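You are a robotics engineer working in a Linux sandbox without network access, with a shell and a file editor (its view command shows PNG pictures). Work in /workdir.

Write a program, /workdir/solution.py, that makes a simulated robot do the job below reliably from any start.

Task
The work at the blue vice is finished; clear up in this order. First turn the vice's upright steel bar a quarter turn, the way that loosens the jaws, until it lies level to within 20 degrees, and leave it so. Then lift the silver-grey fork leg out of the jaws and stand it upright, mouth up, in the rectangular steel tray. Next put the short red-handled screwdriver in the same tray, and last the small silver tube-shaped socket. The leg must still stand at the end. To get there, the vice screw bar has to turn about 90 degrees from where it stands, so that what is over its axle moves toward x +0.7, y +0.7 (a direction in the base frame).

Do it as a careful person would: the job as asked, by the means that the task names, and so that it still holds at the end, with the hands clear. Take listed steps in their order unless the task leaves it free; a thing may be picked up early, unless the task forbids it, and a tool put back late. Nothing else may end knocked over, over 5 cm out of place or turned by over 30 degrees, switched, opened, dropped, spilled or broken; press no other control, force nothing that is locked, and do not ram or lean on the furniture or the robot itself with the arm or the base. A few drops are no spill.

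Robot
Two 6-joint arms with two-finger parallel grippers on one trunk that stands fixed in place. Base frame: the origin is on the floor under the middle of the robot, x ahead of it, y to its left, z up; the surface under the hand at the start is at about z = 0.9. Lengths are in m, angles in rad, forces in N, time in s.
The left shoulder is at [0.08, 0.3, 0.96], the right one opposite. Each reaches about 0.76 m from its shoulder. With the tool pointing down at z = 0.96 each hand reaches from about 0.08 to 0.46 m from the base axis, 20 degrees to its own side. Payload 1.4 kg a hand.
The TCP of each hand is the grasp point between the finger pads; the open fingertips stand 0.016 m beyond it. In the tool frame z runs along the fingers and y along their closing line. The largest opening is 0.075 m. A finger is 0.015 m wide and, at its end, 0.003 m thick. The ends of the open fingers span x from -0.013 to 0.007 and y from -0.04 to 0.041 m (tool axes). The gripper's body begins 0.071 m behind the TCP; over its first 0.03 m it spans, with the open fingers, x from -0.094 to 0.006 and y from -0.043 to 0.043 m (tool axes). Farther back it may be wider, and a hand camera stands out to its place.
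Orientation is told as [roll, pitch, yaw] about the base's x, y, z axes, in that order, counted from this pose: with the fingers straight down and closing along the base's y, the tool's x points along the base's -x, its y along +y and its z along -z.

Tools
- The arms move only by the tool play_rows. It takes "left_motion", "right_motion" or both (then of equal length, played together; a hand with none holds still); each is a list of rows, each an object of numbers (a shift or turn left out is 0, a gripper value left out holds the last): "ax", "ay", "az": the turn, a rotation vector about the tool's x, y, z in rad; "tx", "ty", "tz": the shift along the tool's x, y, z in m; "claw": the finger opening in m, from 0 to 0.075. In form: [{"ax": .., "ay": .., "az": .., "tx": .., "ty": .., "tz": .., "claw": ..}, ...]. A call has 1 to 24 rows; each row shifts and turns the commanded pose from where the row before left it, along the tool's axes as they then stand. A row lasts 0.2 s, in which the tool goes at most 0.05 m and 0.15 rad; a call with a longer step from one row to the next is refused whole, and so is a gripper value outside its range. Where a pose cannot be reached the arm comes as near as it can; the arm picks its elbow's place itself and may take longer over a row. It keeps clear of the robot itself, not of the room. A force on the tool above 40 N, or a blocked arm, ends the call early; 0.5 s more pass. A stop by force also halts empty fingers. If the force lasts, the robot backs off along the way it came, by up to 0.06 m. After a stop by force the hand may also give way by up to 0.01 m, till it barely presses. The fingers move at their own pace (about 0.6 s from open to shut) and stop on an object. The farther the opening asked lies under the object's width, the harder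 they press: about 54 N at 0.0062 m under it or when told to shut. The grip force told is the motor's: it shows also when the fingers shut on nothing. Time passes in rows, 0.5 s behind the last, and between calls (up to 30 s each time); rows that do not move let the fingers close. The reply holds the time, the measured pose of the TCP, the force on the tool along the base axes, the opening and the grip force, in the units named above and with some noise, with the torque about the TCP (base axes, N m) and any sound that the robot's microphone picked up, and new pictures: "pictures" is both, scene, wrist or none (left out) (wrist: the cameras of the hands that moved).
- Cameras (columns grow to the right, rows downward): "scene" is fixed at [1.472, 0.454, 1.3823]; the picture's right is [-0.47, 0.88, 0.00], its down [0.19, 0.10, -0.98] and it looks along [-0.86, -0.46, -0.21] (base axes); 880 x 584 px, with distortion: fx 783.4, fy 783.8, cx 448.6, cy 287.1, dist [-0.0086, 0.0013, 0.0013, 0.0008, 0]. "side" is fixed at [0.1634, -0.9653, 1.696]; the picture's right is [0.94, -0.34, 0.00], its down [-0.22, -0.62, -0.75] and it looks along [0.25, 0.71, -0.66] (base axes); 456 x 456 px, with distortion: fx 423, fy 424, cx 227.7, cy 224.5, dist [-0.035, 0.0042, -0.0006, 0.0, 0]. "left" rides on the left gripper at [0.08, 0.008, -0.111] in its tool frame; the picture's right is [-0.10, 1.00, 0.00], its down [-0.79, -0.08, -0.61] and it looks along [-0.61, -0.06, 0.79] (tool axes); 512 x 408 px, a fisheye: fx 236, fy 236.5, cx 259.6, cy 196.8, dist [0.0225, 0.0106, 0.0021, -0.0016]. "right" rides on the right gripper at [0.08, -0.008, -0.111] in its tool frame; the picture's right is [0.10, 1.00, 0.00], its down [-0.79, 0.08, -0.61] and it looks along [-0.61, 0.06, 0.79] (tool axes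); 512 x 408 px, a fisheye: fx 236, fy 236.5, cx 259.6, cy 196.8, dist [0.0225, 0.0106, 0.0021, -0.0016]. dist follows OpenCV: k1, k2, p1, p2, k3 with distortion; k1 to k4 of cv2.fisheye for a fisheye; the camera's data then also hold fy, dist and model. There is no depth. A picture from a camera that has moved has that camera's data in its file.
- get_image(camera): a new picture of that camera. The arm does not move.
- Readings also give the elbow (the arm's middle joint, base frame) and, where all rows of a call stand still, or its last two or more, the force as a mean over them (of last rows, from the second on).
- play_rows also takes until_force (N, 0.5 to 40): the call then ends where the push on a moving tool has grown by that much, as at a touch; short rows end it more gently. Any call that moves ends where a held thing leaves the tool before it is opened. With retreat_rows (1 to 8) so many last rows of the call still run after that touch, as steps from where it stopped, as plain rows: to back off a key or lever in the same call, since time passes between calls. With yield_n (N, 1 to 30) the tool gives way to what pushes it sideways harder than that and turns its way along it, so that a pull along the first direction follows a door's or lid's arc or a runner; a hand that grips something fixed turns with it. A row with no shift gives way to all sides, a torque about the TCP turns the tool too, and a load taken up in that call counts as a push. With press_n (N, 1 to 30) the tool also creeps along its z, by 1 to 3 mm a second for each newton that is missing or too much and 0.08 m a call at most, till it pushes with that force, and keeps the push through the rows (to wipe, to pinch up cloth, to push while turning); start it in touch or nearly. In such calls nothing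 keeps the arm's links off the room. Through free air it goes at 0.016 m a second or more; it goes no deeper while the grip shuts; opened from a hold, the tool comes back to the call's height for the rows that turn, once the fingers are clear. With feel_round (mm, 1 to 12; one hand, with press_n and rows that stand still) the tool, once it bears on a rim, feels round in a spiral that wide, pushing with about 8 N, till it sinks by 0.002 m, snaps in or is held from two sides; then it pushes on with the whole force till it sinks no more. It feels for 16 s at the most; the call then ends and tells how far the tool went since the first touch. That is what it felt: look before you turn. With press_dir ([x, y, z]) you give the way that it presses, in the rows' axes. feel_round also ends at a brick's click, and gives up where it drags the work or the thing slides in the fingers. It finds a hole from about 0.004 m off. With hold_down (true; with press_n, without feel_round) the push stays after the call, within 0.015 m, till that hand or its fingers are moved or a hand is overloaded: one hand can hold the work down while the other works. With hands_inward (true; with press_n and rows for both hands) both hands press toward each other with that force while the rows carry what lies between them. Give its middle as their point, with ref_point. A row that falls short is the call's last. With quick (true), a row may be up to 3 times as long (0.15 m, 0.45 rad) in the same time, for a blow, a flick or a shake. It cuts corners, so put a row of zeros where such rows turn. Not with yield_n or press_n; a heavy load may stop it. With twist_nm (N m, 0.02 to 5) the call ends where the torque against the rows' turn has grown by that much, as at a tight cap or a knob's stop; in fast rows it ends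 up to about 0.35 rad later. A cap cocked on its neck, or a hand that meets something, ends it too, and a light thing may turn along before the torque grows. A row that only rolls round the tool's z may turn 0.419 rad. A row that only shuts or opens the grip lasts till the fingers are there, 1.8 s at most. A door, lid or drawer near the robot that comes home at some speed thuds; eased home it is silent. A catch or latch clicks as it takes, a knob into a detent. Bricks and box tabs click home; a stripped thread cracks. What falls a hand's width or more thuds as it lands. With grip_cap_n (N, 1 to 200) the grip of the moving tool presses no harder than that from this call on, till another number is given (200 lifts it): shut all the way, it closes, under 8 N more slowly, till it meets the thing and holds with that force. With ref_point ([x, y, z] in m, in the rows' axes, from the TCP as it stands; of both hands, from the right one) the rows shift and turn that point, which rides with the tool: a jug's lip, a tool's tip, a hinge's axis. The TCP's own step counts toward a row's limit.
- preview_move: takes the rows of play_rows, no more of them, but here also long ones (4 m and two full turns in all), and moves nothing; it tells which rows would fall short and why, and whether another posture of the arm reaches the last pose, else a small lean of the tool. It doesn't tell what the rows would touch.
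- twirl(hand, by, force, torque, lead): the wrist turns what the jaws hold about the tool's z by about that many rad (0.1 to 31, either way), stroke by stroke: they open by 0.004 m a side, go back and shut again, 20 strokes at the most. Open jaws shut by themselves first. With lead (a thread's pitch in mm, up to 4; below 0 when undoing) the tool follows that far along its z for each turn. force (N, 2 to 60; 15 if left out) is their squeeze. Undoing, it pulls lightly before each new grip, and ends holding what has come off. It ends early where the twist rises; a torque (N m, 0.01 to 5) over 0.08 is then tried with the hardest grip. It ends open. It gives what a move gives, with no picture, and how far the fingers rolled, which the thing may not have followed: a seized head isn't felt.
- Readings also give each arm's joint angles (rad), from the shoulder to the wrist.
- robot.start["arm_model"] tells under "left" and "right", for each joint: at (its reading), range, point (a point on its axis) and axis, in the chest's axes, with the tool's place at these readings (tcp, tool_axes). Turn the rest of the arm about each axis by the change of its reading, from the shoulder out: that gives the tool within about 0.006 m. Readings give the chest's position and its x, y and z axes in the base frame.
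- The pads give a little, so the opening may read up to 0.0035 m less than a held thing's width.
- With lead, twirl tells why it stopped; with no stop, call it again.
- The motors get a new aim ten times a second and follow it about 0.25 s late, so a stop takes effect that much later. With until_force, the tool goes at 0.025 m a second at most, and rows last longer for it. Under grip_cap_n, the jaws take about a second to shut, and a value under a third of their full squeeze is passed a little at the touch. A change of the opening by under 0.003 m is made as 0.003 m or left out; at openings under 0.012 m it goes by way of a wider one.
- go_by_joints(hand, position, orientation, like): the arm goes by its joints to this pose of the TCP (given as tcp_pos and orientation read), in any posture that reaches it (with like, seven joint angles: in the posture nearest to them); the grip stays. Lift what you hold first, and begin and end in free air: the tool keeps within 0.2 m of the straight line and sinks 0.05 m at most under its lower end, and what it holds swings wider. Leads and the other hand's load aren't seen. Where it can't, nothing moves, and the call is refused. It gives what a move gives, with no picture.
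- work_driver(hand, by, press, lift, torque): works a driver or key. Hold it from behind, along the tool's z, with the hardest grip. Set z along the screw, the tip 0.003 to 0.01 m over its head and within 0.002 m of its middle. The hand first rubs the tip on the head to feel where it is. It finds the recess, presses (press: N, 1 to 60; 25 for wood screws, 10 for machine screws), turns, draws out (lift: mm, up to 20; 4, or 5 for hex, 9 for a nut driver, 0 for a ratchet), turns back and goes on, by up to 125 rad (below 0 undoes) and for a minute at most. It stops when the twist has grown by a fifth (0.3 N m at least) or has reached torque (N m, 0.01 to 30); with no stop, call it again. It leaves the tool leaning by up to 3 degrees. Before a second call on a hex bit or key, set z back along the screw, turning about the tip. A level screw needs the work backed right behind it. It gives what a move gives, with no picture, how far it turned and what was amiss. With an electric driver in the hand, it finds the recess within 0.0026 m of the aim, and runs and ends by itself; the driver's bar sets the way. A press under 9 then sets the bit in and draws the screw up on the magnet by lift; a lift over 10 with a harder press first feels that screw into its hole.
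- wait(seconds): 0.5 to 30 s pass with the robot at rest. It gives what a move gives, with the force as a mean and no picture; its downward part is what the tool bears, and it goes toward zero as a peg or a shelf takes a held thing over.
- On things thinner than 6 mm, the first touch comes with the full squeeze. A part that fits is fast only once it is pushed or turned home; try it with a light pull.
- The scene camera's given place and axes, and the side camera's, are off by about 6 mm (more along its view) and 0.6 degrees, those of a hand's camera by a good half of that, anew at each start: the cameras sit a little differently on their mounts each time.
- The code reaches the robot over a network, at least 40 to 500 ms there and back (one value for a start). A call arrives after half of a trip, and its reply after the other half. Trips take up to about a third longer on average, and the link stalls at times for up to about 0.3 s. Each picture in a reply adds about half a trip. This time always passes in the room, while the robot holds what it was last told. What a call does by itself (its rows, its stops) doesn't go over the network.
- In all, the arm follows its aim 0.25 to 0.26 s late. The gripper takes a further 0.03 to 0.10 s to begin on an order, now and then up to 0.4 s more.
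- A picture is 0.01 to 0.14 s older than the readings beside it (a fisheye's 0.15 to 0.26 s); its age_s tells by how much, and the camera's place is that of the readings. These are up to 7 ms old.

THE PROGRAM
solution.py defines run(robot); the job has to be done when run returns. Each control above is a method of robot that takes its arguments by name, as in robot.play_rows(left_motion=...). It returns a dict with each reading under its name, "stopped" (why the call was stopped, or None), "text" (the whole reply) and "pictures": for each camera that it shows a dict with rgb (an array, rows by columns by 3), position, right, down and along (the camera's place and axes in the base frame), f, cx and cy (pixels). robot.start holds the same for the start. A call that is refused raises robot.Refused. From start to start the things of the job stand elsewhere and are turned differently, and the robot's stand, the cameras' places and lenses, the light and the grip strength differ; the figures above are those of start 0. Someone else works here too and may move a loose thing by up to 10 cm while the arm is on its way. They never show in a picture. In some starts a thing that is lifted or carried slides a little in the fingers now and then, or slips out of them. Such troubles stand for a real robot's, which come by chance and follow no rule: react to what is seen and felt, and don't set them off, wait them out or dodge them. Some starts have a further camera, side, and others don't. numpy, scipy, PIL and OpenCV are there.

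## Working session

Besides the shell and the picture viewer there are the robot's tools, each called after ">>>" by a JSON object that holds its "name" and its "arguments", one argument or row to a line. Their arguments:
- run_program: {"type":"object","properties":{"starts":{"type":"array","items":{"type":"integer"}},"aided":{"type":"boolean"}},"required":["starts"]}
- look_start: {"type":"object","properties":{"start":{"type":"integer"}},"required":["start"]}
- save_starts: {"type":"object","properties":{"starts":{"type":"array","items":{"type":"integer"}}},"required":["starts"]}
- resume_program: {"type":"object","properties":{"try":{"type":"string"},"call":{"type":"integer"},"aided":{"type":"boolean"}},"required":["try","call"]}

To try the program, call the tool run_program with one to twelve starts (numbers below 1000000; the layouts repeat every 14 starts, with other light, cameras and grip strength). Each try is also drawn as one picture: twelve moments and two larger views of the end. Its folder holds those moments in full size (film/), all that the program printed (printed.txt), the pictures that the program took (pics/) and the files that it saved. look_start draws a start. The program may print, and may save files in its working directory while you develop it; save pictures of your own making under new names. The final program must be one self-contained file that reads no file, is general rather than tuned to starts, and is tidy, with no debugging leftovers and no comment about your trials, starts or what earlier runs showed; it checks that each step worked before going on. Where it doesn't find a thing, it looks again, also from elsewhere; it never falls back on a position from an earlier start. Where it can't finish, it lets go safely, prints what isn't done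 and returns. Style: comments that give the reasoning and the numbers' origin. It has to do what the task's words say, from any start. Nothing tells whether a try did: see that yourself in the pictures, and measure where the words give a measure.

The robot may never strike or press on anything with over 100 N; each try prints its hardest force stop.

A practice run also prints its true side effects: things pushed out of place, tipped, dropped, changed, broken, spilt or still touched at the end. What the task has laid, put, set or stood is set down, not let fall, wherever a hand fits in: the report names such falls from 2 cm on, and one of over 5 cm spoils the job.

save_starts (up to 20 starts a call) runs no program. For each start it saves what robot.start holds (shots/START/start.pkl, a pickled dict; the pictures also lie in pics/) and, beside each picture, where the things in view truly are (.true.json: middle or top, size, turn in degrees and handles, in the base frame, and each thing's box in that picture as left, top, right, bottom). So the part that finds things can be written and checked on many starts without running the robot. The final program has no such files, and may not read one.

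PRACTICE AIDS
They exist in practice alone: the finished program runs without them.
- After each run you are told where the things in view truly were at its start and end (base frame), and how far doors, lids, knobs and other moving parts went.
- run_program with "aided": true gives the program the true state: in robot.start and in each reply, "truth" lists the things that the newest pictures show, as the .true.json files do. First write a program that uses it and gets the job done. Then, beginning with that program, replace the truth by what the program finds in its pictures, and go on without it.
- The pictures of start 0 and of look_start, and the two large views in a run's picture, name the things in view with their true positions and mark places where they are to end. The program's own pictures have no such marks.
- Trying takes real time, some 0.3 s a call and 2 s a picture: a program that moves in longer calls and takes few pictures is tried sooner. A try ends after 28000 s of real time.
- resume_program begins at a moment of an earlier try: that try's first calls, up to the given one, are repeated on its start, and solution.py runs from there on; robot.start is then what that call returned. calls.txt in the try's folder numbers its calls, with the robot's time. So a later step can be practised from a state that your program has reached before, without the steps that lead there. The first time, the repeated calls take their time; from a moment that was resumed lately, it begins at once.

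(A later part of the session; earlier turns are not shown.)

>>> {"name": "run_program", "arguments": {
  "starts": [200,201,202,203,204,205,206,207,208,209,210,211]
}}

```text
start 200: the program ran to its end; ended at 297 s after 140 calls; force stops 0; side effects: none; picture: runs/035_start200/film.png
truly, at the start (base frame, m): vice screw bar middle [0.389, 0.27, 0.946], turned to 2250.0 degrees (shut 0.0, open 200.0); fork leg middle [0.481, 0.27, 1.124], turned 0.0 degrees; small steel tray top [0.662, 0.03, 0.904], turned -107.0 degrees; red screwdriver middle [0.557, -0.359, 0.912], turned -50.0 degrees; small steel tray middle [0.662, 0.03, 0.916], turned -107.0 degrees; 16 mm socket middle [0.559, -0.233, 0.916], turned -97.0 degrees; vice jaw middle [0.464, 0.27, 0.97], slid to 0.0375 (shut 0.0, open 0.08); oil bottle cap middle [0.46, 0.68, 0.935], turned -20.0 degrees; fork oil bottle middle [0.46, 0.68, 0.845], turned -20.0 degrees; new oil seal middle [0.17, 0.63, 0.755], turned 0.0 degrees; open grease tub middle [0.58, 0.68, 0.768], turned 0.0 degrees; new oil seal middle [0.12, 0.63, 0.755], turned 0.0 degrees; dust seal middle [0.175, 0.69, 0.756], turned 0.0 degrees; dust seal middle [0.12, 0.69, 0.756], turned 0.0 degrees; fork cap bolt middle [0.17, 0.745, 0.761], turned 0.0 degrees; left workbench drawer middle [0.695, -0.021, 0.778], slid to 0.0 (shut 0.0, open 0.415)
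truly, at the end (base frame, m): vice screw bar middle [0.388, 0.27, 0.946], turned to 2337.5 degrees (shut 0.0, open 200.0); fork leg middle [0.7, 0.067, 1.066], turned -16.0 degrees; small steel tray top [0.662, 0.03, 0.904], turned -107.0 degrees; red screwdriver middle [0.606, 0.04, 0.915], turned 44.0 degrees; small steel tray middle [0.662, 0.03, 0.916], turned -107.0 degrees; 16 mm socket middle [0.634, -0.005, 0.92], turned -61.0 degrees; vice jaw middle [0.463, 0.27, 0.97], slid to 0.039 (shut 0.0, open 0.08)
truly, parts that move: vice screw bar turns from 0 (shut) to 200 (open) degrees: 2250 at the start, 2250 to 2337.5 on the way, 2337.5 at the end; vice jaw slides from 0 (shut) to 80 (open) mm: 37.5 at the start, 37.5 to 39 on the way, 39 at the end; left workbench drawer slides from 0 (shut) to 415 (open) mm: 0 at the start, 0 to 0 on the way, 0 at the end; spare battery release key turns from 0 (shut) to 12 (open) degrees: -0 at the start, -0 to -0 on the way, -0 at the end; right workbench drawer slides from 0 (shut) to 415 (open) mm: 0 at the start, 0 to 0 on the way, 0 at the end
Done.

start 201: the program ran to its end; ended at 262 s after 121 calls; force stops 0; side effects: none; picture: runs/035_start201/film.png
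truly, at the start (base frame, m): vice screw bar middle [0.389, 0.27, 0.946], turned to 2250.0 degrees (shut 0.0, open 200.0); fork leg middle [0.481, 0.27, 1.124], turned 0.0 degrees; small steel tray top [0.611, 0.041, 0.904], turned -80.0 degrees; red screwdriver middle [0.605, -0.307, 0.912], turned 165.0 degrees; small steel tray middle [0.611, 0.041, 0.916], turned -80.0 degrees; 16 mm socket middle [0.518, -0.316, 0.916], turned 172.0 degrees; vice jaw middle [0.464, 0.27, 0.97], slid to 0.0375 (shut 0.0, open 0.08); oil bottle cap middle [0.46, 0.68, 0.935], turned -20.0 degrees; fork oil bottle middle [0.46, 0.68, 0.845], turned -20.0 degrees; new oil seal middle [0.17, 0.63, 0.755], turned 0.0 degrees; open grease tub middle [0.58, 0.68, 0.768], turned 0.0 degrees; new oil seal middle [0.12, 0.63, 0.755], turned 0.0 degrees; dust seal middle [0.175, 0.69, 0.756], turned 0.0 degrees; dust seal middle [0.12, 0.69, 0.756], turned 0.0 degrees; fork cap bolt middle [0.17, 0.745, 0.761], turned 0.0 degrees; left workbench drawer middle [0.695, -0.021, 0.778], slid to 0.0 (shut 0.0, open 0.415)
truly, at the end (base frame, m): vice screw bar middle [0.388, 0.27, 0.946], turned to 2338.4 degrees (shut 0.0, open 200.0); fork leg middle [0.678, 0.091, 1.066], turned -14.0 degrees; small steel tray top [0.611, 0.041, 0.904], turned -80.0 degrees; red screwdriver middle [0.558, 0.015, 0.915], turned -155.0 degrees; small steel tray middle [0.611, 0.041, 0.916], turned -80.0 degrees; 16 mm socket middle [0.528, 0.061, 0.92], turned -154.0 degrees; vice jaw middle [0.463, 0.27, 0.97], slid to 0.039 (shut 0.0, open 0.08)
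truly, parts that move: vice screw bar turns from 0 (shut) to 200 (open) degrees: 2250 at the start, 2250 to 2338.4 on the way, 2338.4 at the end; vice jaw slides from 0 (shut) to 80 (open) mm: 37.5 at the start, 37.5 to 39 on the way, 39 at the end; left workbench drawer slides from 0 (shut) to 415 (open) mm: 0 at the start, 0 to 0 on the way, 0 at the end; spare battery release key turns from 0 (shut) to 12 (open) degrees: -0 at the start, -0 to -0 on the way, -0 at the end; right workbench drawer slides from 0 (shut) to 415 (open) mm: 0 at the start, 0 to 0 on the way, 0 at the end
Done.

start 202: the program ran to its end; ended at 252 s after 122 calls; force stops 0; side effects: none; picture: runs/035_start202/film.png
truly, at the start (base frame, m): vice screw bar middle [0.389, 0.27, 0.946], turned to 2250.0 degrees (shut 0.0, open 200.0); fork leg middle [0.481, 0.27, 1.124], turned 0.0 degrees; small steel tray top [0.625, 0.085, 0.904], turned -81.0 degrees; red screwdriver middle [0.623, -0.208, 0.912], turned 136.0 degrees; small steel tray middle [0.625, 0.085, 0.916], turned -81.0 degrees; 16 mm socket middle [0.54, -0.272, 0.916], turned 105.0 degrees; vice jaw middle [0.464, 0.27, 0.97], slid to 0.0375 (shut 0.0, open 0.08); oil bottle cap middle [0.46, 0.68, 0.935], turned -20.0 degrees; fork oil bottle middle [0.46, 0.68, 0.845], turned -20.0 degrees; new oil seal middle [0.17, 0.63, 0.755], turned 0.0 degrees; open grease tub middle [0.58, 0.68, 0.768], turned 0.0 degrees; new oil seal middle [0.12, 0.63, 0.755], turned 0.0 degrees; dust seal middle [0.175, 0.69, 0.756], turned 0.0 degrees; dust seal middle [0.12, 0.69, 0.756], turned 0.0 degrees; fork cap bolt middle [0.17, 0.745, 0.761], turned 0.0 degrees; left workbench drawer middle [0.695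, -0.021, 0.778], slid to 0.0 (shut 0.0, open 0.415)
truly, at the end (base frame, m): vice screw bar middle [0.388, 0.27, 0.946], turned to 2336.9 degrees (shut 0.0, open 200.0); fork leg middle [0.693, 0.133, 1.066], turned -11.0 degrees; small steel tray top [0.625, 0.085, 0.904], turned -81.0 degrees; red screwdriver middle [0.561, 0.037, 0.915], turned -139.0 degrees; small steel tray middle [0.625, 0.085, 0.916], turned -81.0 degrees; 16 mm socket middle [0.544, 0.106, 0.92], turned 136.0 degrees; vice jaw middle [0.463, 0.27, 0.97], slid to 0.0389 (shut 0.0, open 0.08)
truly, parts that move: vice screw bar turns from 0 (shut) to 200 (open) degrees: 2250 at the start, 2250 to 2336.9 on the way, 2336.9 at the end; vice jaw slides from 0 (shut) to 80 (open) mm: 37.5 at the start, 37.5 to 38.9 on the way, 38.9 at the end; left workbench drawer slides from 0 (shut) to 415 (open) mm: 0 at the start, 0 to 0 on the way, 0 at the end; spare battery release key turns from 0 (shut) to 12 (open) degrees: -0 at the start, -0 to -0 on the way, -0 at the end; right workbench drawer slides from 0 (shut) to 415 (open) mm: 0 at the start, 0 to 0 on the way, 0 at the end
Done.

start 203: the program ran to its end; ended at 300 s after 140 calls; force stops 0; side effects: none; picture: runs/035_start203/film.png
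truly, at the start (base frame, m): vice screw bar middle [0.389, 0.27, 0.946], turned to 2250.0 degrees (shut 0.0, open 200.0); fork leg middle [0.481, 0.27, 1.124], turned 0.0 degrees; small steel tray top [0.624, 0.043, 0.904], turned 73.0 degrees; red screwdriver middle [0.642, -0.218, 0.912], turned 140.0 degrees; small steel tray middle [0.624, 0.043, 0.916], turned 73.0 degrees; 16 mm socket middle [0.525, -0.402, 0.916], turned 172.0 degrees; vice jaw middle [0.464, 0.27, 0.97], slid to 0.0375 (shut 0.0, open 0.08); oil bottle cap middle [0.46, 0.68, 0.935], turned -20.0 degrees; fork oil bottle middle [0.46, 0.68, 0.845], turned -20.0 degrees; new oil seal middle [0.17, 0.63, 0.755], turned 0.0 degrees; open grease tub middle [0.58, 0.68, 0.768], turned 0.0 degrees; new oil seal middle [0.12, 0.63, 0.755], turned 0.0 degrees; dust seal middle [0.175, 0.69, 0.756], turned 0.0 degrees; dust seal middle [0.12, 0.69, 0.756], turned 0.0 degrees; fork cap bolt middle [0.17, 0.745, 0.761], turned 0.0 degrees; left workbench drawer middle [0.695, -0.021, 0.778], slid to 0.0 (shut 0.0, open 0.415)
truly, at the end (base frame, m): vice screw bar middle [0.388, 0.27, 0.946], turned to 2335.2 degrees (shut 0.0, open 200.0); fork leg middle [0.714, 0.058, 1.066], turned -16.0 degrees; small steel tray top [0.624, 0.043, 0.904], turned 73.0 degrees; red screwdriver middle [0.559, 0.037, 0.915], turned -149.0 degrees; small steel tray middle [0.624, 0.043, 0.916], turned 73.0 degrees; 16 mm socket middle [0.625, 0.003, 0.92], turned -136.0 degrees; vice jaw middle [0.463, 0.27, 0.97], slid to 0.0389 (shut 0.0, open 0.08)
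truly, parts that move: vice screw bar turns from 0 (shut) to 200 (open) degrees: 2250 at the start, 2250 to 2335.2 on the way, 2335.2 at the end; vice jaw slides from 0 (shut) to 80 (open) mm: 37.5 at the start, 37.5 to 38.9 on the way, 38.9 at the end; left workbench drawer slides from 0 (shut) to 415 (open) mm: 0 at the start, 0 to 0 on the way, 0 at the end; spare battery release key turns from 0 (shut) to 12 (open) degrees: -0 at the start, -0 to -0 on the way, -0 at the end; right workbench drawer slides from 0 (shut) to 415 (open) mm: 0 at the start, 0 to 0 on the way, 0 at the end
Done.

start 204: the program ran to its end; ended at 354 s after 173 calls; force stops 0; side effects: none; picture: runs/035_start204/film.png
truly, at the start (base frame, m): vice screw bar middle [0.439, 0.22, 0.946], turned to 2250.0 degrees (shut 0.0, open 200.0); fork leg middle [0.531, 0.22, 1.124], turned 0.0 degrees; small steel tray top [0.683, 0.017, 0.904], turned -86.0 degrees; red screwdriver middle [0.716, -0.257, 0.912], turned 5.0 degrees; small steel tray middle [0.683, 0.017, 0.916], turned -86.0 degrees; 16 mm socket middle [0.677, -0.415, 0.916], turned -61.0 degrees; vice jaw middle [0.514, 0.22, 0.97], slid to 0.0375 (shut 0.0, open 0.08); new oil seal middle [0.22, 0.58, 0.755], turned 0.0 degrees; new oil seal middle [0.17, 0.58, 0.755], turned 0.0 degrees; dust seal middle [0.225, 0.64, 0.756], turned 0.0 degrees; dust seal middle [0.17, 0.64, 0.756], turned 0.0 degrees; oil bottle cap middle [0.51, 0.63, 0.935], turned -20.0 degrees; fork oil bottle middle [0.51, 0.63, 0.845], turned -20.0 degrees; fork cap bolt middle [0.22, 0.695, 0.761], turned 0.0 degrees; left workbench drawer middle [0.745, -0.071, 0.778], slid to 0.0 (shut 0.0, open 0.415); fork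 cap bolt middle [0.17, 0.695, 0.761], turned 0.0 degrees
truly, at the end (base frame, m): vice screw bar middle [0.438, 0.22, 0.946], turned to 2335.3 degrees (shut 0.0, open 200.0); fork leg middle [0.686, 0.055, 1.066], turned -12.0 degrees; small steel tray top [0.683, 0.017, 0.904], turned -86.0 degrees; red screwdriver middle [0.63, -0.003, 0.915], turned 8.0 degrees; small steel tray middle [0.683, 0.017, 0.916], turned -86.0 degrees; 16 mm socket middle [0.595, 0.046, 0.92], turned -38.0 degrees; vice jaw middle [0.513, 0.22, 0.97], slid to 0.0389 (shut 0.0, open 0.08)
truly, parts that move: vice screw bar turns from 0 (shut) to 200 (open) degrees: 2250 at the start, 2250 to 2335.3 on the way, 2335.3 at the end; vice jaw slides from 0 (shut) to 80 (open) mm: 37.5 at the start, 37.5 to 38.9 on the way, 38.9 at the end; left workbench drawer slides from 0 (shut) to 415 (open) mm: 0 at the start, 0 to 0 on the way, 0 at the end; spare battery release key turns from 0 (shut) to 12 (open) degrees: -0 at the start, -0 to -0 on the way, -0 at the end; right workbench drawer slides from 0 (shut) to 415 (open) mm: 0 at the start, 0 to 0 on the way, 0 at the end
Done.

start 205: the program ran to its end; ended at 270 s after 122 calls; force stops 0; side effects: none; picture: runs/035_start205/film.png
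truly, at the start (base frame, m): vice screw bar middle [0.339, 0.27, 0.946], turned to 2250.0 degrees (shut 0.0, open 200.0); fork leg middle [0.431, 0.27, 1.124], turned 0.0 degrees; small steel tray top [0.55, 0.001, 0.904], turned 93.0 degrees; red screwdriver middle [0.629, -0.224, 0.912], turned 33.0 degrees; small steel tray middle [0.55, 0.001, 0.916], turned 93.0 degrees; 16 mm socket middle [0.479, -0.231, 0.916], turned -51.0 degrees; vice jaw middle [0.414, 0.27, 0.97], slid to 0.0375 (shut 0.0, open 0.08); oil bottle cap middle [0.41, 0.68, 0.935], turned -20.0 degrees; fork oil bottle middle [0.41, 0.68, 0.845], turned -20.0 degrees; open grease tub middle [0.53, 0.68, 0.768], turned 0.0 degrees; new oil seal middle [0.12, 0.63, 0.755], turned 0.0 degrees; degreaser bottle trigger middle [0.643, 0.68, 0.975], turned to -0.0 degrees (shut 0.0, open 20.0); dust seal middle [0.125, 0.69, 0.756], turned 0.0 degrees; new oil seal middle [0.07, 0.63, 0.755], turned 0.0 degrees; degreaser bottle middle [0.68, 0.68, 0.885], turned 0.0 degrees; dust seal middle [0.07, 0.69, 0.756], turned 0.0 degrees
truly, at the end (base frame, m): vice screw bar middle [0.338, 0.27, 0.946], turned to 2337.1 degrees (shut 0.0, open 200.0); fork leg middle [0.625, 0.049, 1.066], turned -19.0 degrees; small steel tray top [0.55, 0.001, 0.904], turned 93.0 degrees; red screwdriver middle [0.52, -0.005, 0.915], turned 0.0 degrees; small steel tray middle [0.55, 0.001, 0.916], turned 93.0 degrees; 16 mm socket middle [0.49, 0.042, 0.92], turned 9.0 degrees; vice jaw middle [0.413, 0.27, 0.97], slid to 0.039 (shut 0.0, open 0.08)
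truly, parts that move: vice screw bar turns from 0 (shut) to 200 (open) degrees: 2250 at the start, 2250 to 2337.1 on the way, 2337.1 at the end; vice jaw slides from 0 (shut) to 80 (open) mm: 37.5 at the start, 37.5 to 39 on the way, 39 at the end; degreaser bottle trigger turns from 0 (shut) to 20 (open) degrees: -0 at the start, -0 to -0 on the way, -0 at the end; left workbench drawer slides from 0 (shut) to 415 (open) mm: 0 at the start, 0 to 0 on the way, 0 at the end; spare battery release key turns from 0 (shut) to 12 (open) degrees: -0 at the start, -0 to -0 on the way, -0 at the end
Done.

start 206: the program ran to its end; ended at 260 s after 123 calls; force stops 0; side effects: none; picture: runs/035_start206/film.png
truly, at the start (base frame, m): vice screw bar middle [0.339, 0.27, 0.946], turned to 2250.0 degrees (shut 0.0, open 200.0); fork leg middle [0.431, 0.27, 1.124], turned 0.0 degrees; small steel tray top [0.555, 0.054, 0.904], turned 5.0 degrees; red screwdriver middle [0.639, -0.34, 0.912], turned -46.0 degrees; small steel tray middle [0.555, 0.054, 0.916], turned 5.0 degrees; 16 mm socket middle [0.517, -0.183, 0.916], turned -68.0 degrees; vice jaw middle [0.414, 0.27, 0.97], slid to 0.0375 (shut 0.0, open 0.08); oil bottle cap middle [0.41, 0.68, 0.935], turned -20.0 degrees; fork oil bottle middle [0.41, 0.68, 0.845], turned -20.0 degrees; open grease tub middle [0.53, 0.68, 0.768], turned 0.0 degrees; new oil seal middle [0.12, 0.63, 0.755], turned 0.0 degrees; degreaser bottle trigger middle [0.643, 0.68, 0.975], turned to -0.0 degrees (shut 0.0, open 20.0); left workbench drawer middle [0.645, -0.021, 0.778], slid to 0.0 (shut 0.0, open 0.415); wire brush middle [0.645, -0.591, 0.92], turned 0.0 degrees; degreaser bottle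 middle [0.68, 0.68, 0.885], turned 0.0 degrees; new oil seal middle [0.07, 0.63, 0.755], turned 0.0 degrees
truly, at the end (base frame, m): vice screw bar middle [0.338, 0.27, 0.946], turned to 2337.9 degrees (shut 0.0, open 200.0); fork leg middle [0.586, 0.131, 1.066], turned -14.0 degrees; small steel tray top [0.555, 0.054, 0.904], turned 5.0 degrees; red screwdriver middle [0.551, 0.024, 0.915], turned 24.0 degrees; small steel tray middle [0.555, 0.054, 0.916], turned 5.0 degrees; 16 mm socket middle [0.512, 0.082, 0.92], turned -67.0 degrees; vice jaw middle [0.413, 0.27, 0.97], slid to 0.039 (shut 0.0, open 0.08)
truly, parts that move: vice screw bar turns from 0 (shut) to 200 (open) degrees: 2250 at the start, 2250 to 2337.9 on the way, 2337.9 at the end; vice jaw slides from 0 (shut) to 80 (open) mm: 37.5 at the start, 37.5 to 39 on the way, 39 at the end; degreaser bottle trigger turns from 0 (shut) to 20 (open) degrees: -0 at the start, -0 to -0 on the way, -0 at the end; left workbench drawer slides from 0 (shut) to 415 (open) mm: 0 at the start, 0 to 0 on the way, 0 at the end; spare battery release key turns from 0 (shut) to 12 (open) degrees: -0 at the start, -0 to -0 on the way, -0 at the end; right workbench drawer slides from 0 (shut) to 415 (open) mm: 0 at the start, 0 to 0 on the way, 0 at the end
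Done.

start 207: the program ran to its end; ended at 289 s after 141 calls; force stops 0; side effects: none; picture: runs/035_start207/film.png
truly, at the start (base frame, m): vice screw bar middle [0.339, 0.27, 0.946], turned to 2250.0 degrees (shut 0.0, open 200.0); fork leg middle [0.431, 0.27, 1.124], turned 0.0 degrees; small steel tray top [0.61, 0.065, 0.904], turned 18.0 degrees; red screwdriver middle [0.581, -0.223, 0.912], turned -46.0 degrees; small steel tray middle [0.61, 0.065, 0.916], turned 18.0 degrees; 16 mm socket middle [0.574, -0.413, 0.916], turned 169.0 degrees; vice jaw middle [0.414, 0.27, 0.97], slid to 0.0375 (shut 0.0, open 0.08); oil bottle cap middle [0.41, 0.68, 0.935], turned -20.0 degrees; fork oil bottle middle [0.41, 0.68, 0.845], turned -20.0 degrees; open grease tub middle [0.53, 0.68, 0.768], turned 0.0 degrees; new oil seal middle [0.12, 0.63, 0.755], turned 0.0 degrees; degreaser bottle trigger middle [0.643, 0.68, 0.975], turned to -0.0 degrees (shut 0.0, open 20.0); left workbench drawer middle [0.645, -0.021, 0.778], slid to 0.0 (shut 0.0, open 0.415); dust seal middle [0.125, 0.69, 0.756], turned 0.0 degrees; new oil seal middle [0.07, 0.63, 0.755], turned 0.0 degrees; wire brush middle [0.645, -0.591, 0.92], turned 0.0 degrees
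truly, at the end (base frame, m): vice screw bar middle [0.338, 0.27, 0.946], turned to 2340.7 degrees (shut 0.0, open 200.0); fork leg middle [0.62, 0.144, 1.066], turned -11.0 degrees; small steel tray top [0.61, 0.065, 0.904], turned 18.0 degrees; red screwdriver middle [0.623, 0.028, 0.915], turned 32.0 degrees; small steel tray middle [0.61, 0.065, 0.916], turned 18.0 degrees; 16 mm socket middle [0.569, 0.065, 0.92], turned -145.0 degrees; vice jaw middle [0.413, 0.27, 0.97], slid to 0.039 (shut 0.0, open 0.08)
truly, parts that move: vice screw bar turns from 0 (shut) to 200 (open) degrees: 2250 at the start, 2250 to 2340.7 on the way, 2340.7 at the end; vice jaw slides from 0 (shut) to 80 (open) mm: 37.5 at the start, 37.5 to 39 on the way, 39 at the end; degreaser bottle trigger turns from 0 (shut) to 20 (open) degrees: -0 at the start, -0 to -0 on the way, -0 at the end; left workbench drawer slides from 0 (shut) to 415 (open) mm: 0 at the start, 0 to 0 on the way, 0 at the end; spare battery release key turns from 0 (shut) to 12 (open) degrees: -0 at the start, -0 to -0 on the way, -0 at the end; right workbench drawer slides from 0 (shut) to 415 (open) mm: 0 at the start, 0 to 0 on the way, 0 at the end; bottom tool chest drawer slides from 0 (shut) to 215 (open) mm: 0 at the start, 0 to 0 on the way, 0 at the end
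Done.

start 208: the program ran to its end; ended at 284 s after 122 calls; force stops 0; side effects: none; picture: runs/035_start208/film.png
truly, at the start (base frame, m): vice screw bar middle [0.439, 0.27, 0.946], turned to 2250.0 degrees (shut 0.0, open 200.0); fork leg middle [0.531, 0.27, 1.124], turned 0.0 degrees; small steel tray top [0.701, -0.038, 0.904], turned 6.0 degrees; red screwdriver middle [0.667, -0.275, 0.912], turned 107.0 degrees; small steel tray middle [0.701, -0.038, 0.916], turned 6.0 degrees; 16 mm socket middle [0.649, -0.403, 0.916], turned 110.0 degrees; vice jaw middle [0.514, 0.27, 0.97], slid to 0.0375 (shut 0.0, open 0.08); new oil seal middle [0.22, 0.63, 0.755], turned 0.0 degrees; new oil seal middle [0.17, 0.63, 0.755], turned 0.0 degrees; dust seal middle [0.225, 0.69, 0.756], turned 0.0 degrees; oil bottle cap middle [0.51, 0.68, 0.935], turned -20.0 degrees; fork oil bottle middle [0.51, 0.68, 0.845], turned -20.0 degrees
truly, at the end (base frame, m): vice screw bar middle [0.438, 0.27, 0.946], turned to 2339.6 degrees (shut 0.0, open 200.0); fork leg middle [0.65, 0.035, 1.066], turned -20.0 degrees; small steel tray top [0.701, -0.038, 0.904], turned 6.0 degrees; red screwdriver middle [0.68, -0.125, 0.915], turned -144.0 degrees; small steel tray middle [0.701, -0.038, 0.916], turned 6.0 degrees; 16 mm socket middle [0.653, -0.083, 0.92], turned 120.0 degrees; vice jaw middle [0.513, 0.27, 0.97], slid to 0.039 (shut 0.0, open 0.08)
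truly, parts that move: vice screw bar turns from 0 (shut) to 200 (open) degrees: 2250 at the start, 2250 to 2339.6 on the way, 2339.6 at the end; vice jaw slides from 0 (shut) to 80 (open) mm: 37.5 at the start, 37.5 to 39 on the way, 39 at the end; left workbench drawer slides from 0 (shut) to 415 (open) mm: 0 at the start, 0 to 0 on the way, 0 at the end; spare battery release key turns from 0 (shut) to 12 (open) degrees: -0 at the start, -0 to -0 on the way, -0 at the end; right workbench drawer slides from 0 (shut) to 415 (open) mm: 0 at the start, 0 to 0 on the way, 0 at the end
Done.

start 209: the program ran to its end; ended at 298 s after 122 calls; force stops 0; side effects: none; picture: runs/035_start209/film.png
truly, at the start (base frame, m): vice screw bar middle [0.389, 0.27, 0.946], turned to 2250.0 degrees (shut 0.0, open 200.0); fork leg middle [0.481, 0.27, 1.124], turned 0.0 degrees; small steel tray top [0.647, 0.049, 0.904], turned 72.0 degrees; red screwdriver middle [0.665, -0.255, 0.912], turned 34.0 degrees; small steel tray middle [0.647, 0.049, 0.916], turned 72.0 degrees; 16 mm socket middle [0.553, -0.339, 0.916], turned 152.0 degrees; vice jaw middle [0.464, 0.27, 0.97], slid to 0.0375 (shut 0.0, open 0.08); oil bottle cap middle [0.46, 0.68, 0.935], turned -20.0 degrees; fork oil bottle middle [0.46, 0.68, 0.845], turned -20.0 degrees; new oil seal middle [0.17, 0.63, 0.755], turned 0.0 degrees; open grease tub middle [0.58, 0.68, 0.768], turned 0.0 degrees; new oil seal middle [0.12, 0.63, 0.755], turned 0.0 degrees; dust seal middle [0.175, 0.69, 0.756], turned 0.0 degrees; dust seal middle [0.12, 0.69, 0.756], turned 0.0 degrees; fork cap bolt middle [0.17, 0.745, 0.761], turned 0.0 degrees; left workbench drawer middle [0.695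, -0.021, 0.778], slid to 0.0 (shut 0.0, open 0.415)
truly, at the end (base frame, m): vice screw bar middle [0.388, 0.27, 0.946], turned to 2339.0 degrees (shut 0.0, open 200.0); fork leg middle [0.691, 0.08, 1.066], turned -15.0 degrees; small steel tray top [0.647, 0.049, 0.904], turned 72.0 degrees; red screwdriver middle [0.594, 0.059, 0.915], turned 58.0 degrees; small steel tray middle [0.647, 0.049, 0.916], turned 72.0 degrees; 16 mm socket middle [0.631, 0.014, 0.92], turned -165.0 degrees; vice jaw middle [0.463, 0.27, 0.97], slid to 0.039 (shut 0.0, open 0.08)
truly, parts that move: vice screw bar turns from 0 (shut) to 200 (open) degrees: 2250 at the start, 2250 to 2339 on the way, 2339 at the end; vice jaw slides from 0 (shut) to 80 (open) mm: 37.5 at the start, 37.5 to 39 on the way, 39 at the end; left workbench drawer slides from 0 (shut) to 415 (open) mm: 0 at the start, 0 to 0 on the way, 0 at the end; right workbench drawer slides from 0 (shut) to 415 (open) mm: 0 at the start, 0 to 0 on the way, 0 at the end; spare battery release key turns from 0 (shut) to 12 (open) degrees: -0 at the start, -0 to -0 on the way, -0 at the end
Done.

start 210: the program ran to its end; ended at 261 s after 131 calls; force stops 0; side effects: none; picture: runs/035_start210/film.png
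truly, at the start (base frame, m): vice screw bar middle [0.502, -0.049, 0.946], turned to 2250.0 degrees (shut 0.0, open 200.0); fork leg middle [0.566, -0.114, 1.124], turned -45.0 degrees; small steel tray top [0.518, -0.366, 0.904], turned 83.0 degrees; red screwdriver middle [0.394, -0.617, 0.912], turned -89.0 degrees; small steel tray middle [0.518, -0.366, 0.916], turned 83.0 degrees; 16 mm socket middle [0.31, -0.533, 0.916], turned -96.0 degrees; spare battery middle [0.495, -0.707, 0.97], turned -135.0 degrees; spare battery release key middle [0.457, -0.745, 0.959], turned to -0.0 degrees (shut 0.0, open 12.0); battery charger middle [0.495, -0.707, 0.926], turned -135.0 degrees; left workbench drawer middle [0.512, -0.471, 0.778], slid to 0.0 (shut 0.0, open 0.415); new oil seal middle [0.566, 0.396, 0.755], turned -45.0 degrees; new oil seal middle [0.601, 0.361, 0.755], turned -45.0 degrees; dust seal middle [0.608, 0.438, 0.756], turned -45.0 degrees
truly, at the end (base frame, m): vice screw bar middle [0.501, -0.048, 0.946], turned to 2331.9 degrees (shut 0.0, open 200.0); fork leg middle [0.59, -0.405, 1.066], turned -77.0 degrees; small steel tray top [0.518, -0.366, 0.904], turned 83.0 degrees; red screwdriver middle [0.481, -0.349, 0.915], turned -4.0 degrees; small steel tray middle [0.518, -0.366, 0.916], turned 83.0 degrees; 16 mm socket middle [0.456, -0.399, 0.92], turned -129.0 degrees; vice jaw middle [0.553, -0.101, 0.97], slid to 0.0389 (shut 0.0, open 0.08); left workbench drawer middle [0.512, -0.471, 0.778], slid to 0.0 (shut 0.0, open 0.415)
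truly, parts that move: vice screw bar turns from 0 (shut) to 200 (open) degrees: 2250 at the start, 2250 to 2331.9 on the way, 2331.9 at the end; spare battery release key turns from 0 (shut) to 12 (open) degrees: -0 at the start, -0 to -0 on the way, -0 at the end; left workbench drawer slides from 0 (shut) to 415 (open) mm: 0 at the start, 0 to 0 on the way, 0 at the end; vice jaw slides from 0 (shut) to 80 (open) mm: 37.5 at the start, 37.5 to 38.9 on the way, 38.9 at the end
Done.

start 211: the program ran to its end; ended at 265 s after 119 calls; force stops 0; side effects: none; picture: runs/035_start211/film.png
truly, at the start (base frame, m): vice screw bar middle [0.389, 0.27, 0.946], turned to 2250.0 degrees (shut 0.0, open 200.0); fork leg middle [0.481, 0.27, 1.124], turned 0.0 degrees; small steel tray top [0.64, 0.041, 0.904], turned 75.0 degrees; red screwdriver middle [0.674, -0.192, 0.912], turned -13.0 degrees; small steel tray middle [0.64, 0.041, 0.916], turned 75.0 degrees; 16 mm socket middle [0.62, -0.381, 0.916], turned 118.0 degrees; vice jaw middle [0.464, 0.27, 0.97], slid to 0.0375 (shut 0.0, open 0.08); oil bottle cap middle [0.46, 0.68, 0.935], turned -20.0 degrees; fork oil bottle middle [0.46, 0.68, 0.845], turned -20.0 degrees; new oil seal middle [0.17, 0.63, 0.755], turned 0.0 degrees; open grease tub middle [0.58, 0.68, 0.768], turned 0.0 degrees; new oil seal middle [0.12, 0.63, 0.755], turned 0.0 degrees; dust seal middle [0.175, 0.69, 0.756], turned 0.0 degrees; dust seal middle [0.12, 0.69, 0.756], turned 0.0 degrees; fork cap bolt middle [0.17, 0.745, 0.761], turned 0.0 degrees; left workbench drawer middle [0.695, -0.021, 0.778], slid to 0.0 (shut 0.0, open 0.415)
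truly, at the end (base frame, m): vice screw bar middle [0.388, 0.27, 0.946], turned to 2334.9 degrees (shut 0.0, open 200.0); fork leg middle [0.7, 0.067, 1.066], turned -16.0 degrees; small steel tray top [0.64, 0.041, 0.904], turned 75.0 degrees; red screwdriver middle [0.591, 0.05, 0.915], turned 44.0 degrees; small steel tray middle [0.64, 0.041, 0.916], turned 75.0 degrees; 16 mm socket middle [0.625, 0.001, 0.92], turned 156.0 degrees; vice jaw middle [0.463, 0.27, 0.97], slid to 0.0389 (shut 0.0, open 0.08)
truly, parts that move: vice screw bar turns from 0 (shut) to 200 (open) degrees: 2250 at the start, 2250 to 2334.9 on the way, 2334.9 at the end; vice jaw slides from 0 (shut) to 80 (open) mm: 37.5 at the start, 37.5 to 38.9 on the way, 38.9 at the end; left workbench drawer slides from 0 (shut) to 415 (open) mm: 0 at the start, 0 to 0 on the way, 0 at the end; spare battery release key turns from 0 (shut) to 12 (open) degrees: -0 at the start, -0 to -0 on the way, -0 at the end; right workbench drawer slides from 0 (shut) to 415 (open) mm: 0 at the start, 0 to 0 on the way, 0 at the end
Done.
```

```bash
cd /workdir && cp solution.py tmp/final_v2.py && python - <<'EOF'
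import numpy as np
E={200:((.662,.03,-107),(.7,.067),(.606,.04),(.634,-.005)),201:((.611,.041,-80),(.678,.091),(.558,.015),(.528,.061)),202:((.625,.085,-81),(.693,.133),(.561,.037),(.544,.106)),
203:((.624,.043,73),(.714,.058),(.559,.037),(.625,.003)),204:((.683,.017,-86),(.686,.055),(.63,-.003),(.595,.046)),205:((.55,.001,93),(.625,.049),(.52,-.005),(.49,.042)),
206:((.555,.054,5),(.586,.131),(.551,.024),(.512,.082)),207:((.61,.065,18),(.62,.144),(.623,.028),(.569,.065)),208:((.701,-.038,6),(.65,.035),(.68,-.125),(.653,-.083)),
209:((.647,.049,72),(.691,.08),(.594,.059),(.631,.014)),210:((.518,-.366,83),(.59,-.405),(.481,-.349),(.456,-.399)),211:((.64,.041,75),(.7,.067),(.591,.05),(.625,.001))}
for k,(t,*o) in E.items():
    a=np.radians(t[2]); R=np.array([[np.cos(a),np.sin(a)],[-np.sin(a),np.cos(a)]])
    print(k,[int(1000*(np.array([.0765,.1145])-abs(R@(np.array(p)-t[:2]))).min()) for p in o],'mm from middle to floor edge (leg, driver, socket)')
EOF
```

```text
200 [30, 58, 34] mm from middle to floor edge (leg, driver, socket)
201 [38, 57, 36] mm from middle to floor edge (leg, driver, socket)
202 [39, 39, 37] mm from middle to floor edge (leg, driver, socket)
203 [32, 51, 38] mm from middle to floor edge (leg, driver, socket)
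204 [38, 60, 28] mm from middle to floor edge (leg, driver, socket)
205 [32, 72, 32] mm from middle to floor edge (leg, driver, socket)
206 [38, 69, 36] mm from middle to floor edge (leg, driver, socket)
207 [42, 75, 37] mm from middle to floor edge (leg, driver, socket)
208 [33, 30, 24] mm from middle to floor edge (leg, driver, socket)
209 [33, 61, 38] mm from middle to floor edge (leg, driver, socket)
210 [38, 64, 36] mm from middle to floor edge (leg, driver, socket)
211 [35, 64, 33] mm from middle to floor edge (leg, driver, socket)
```

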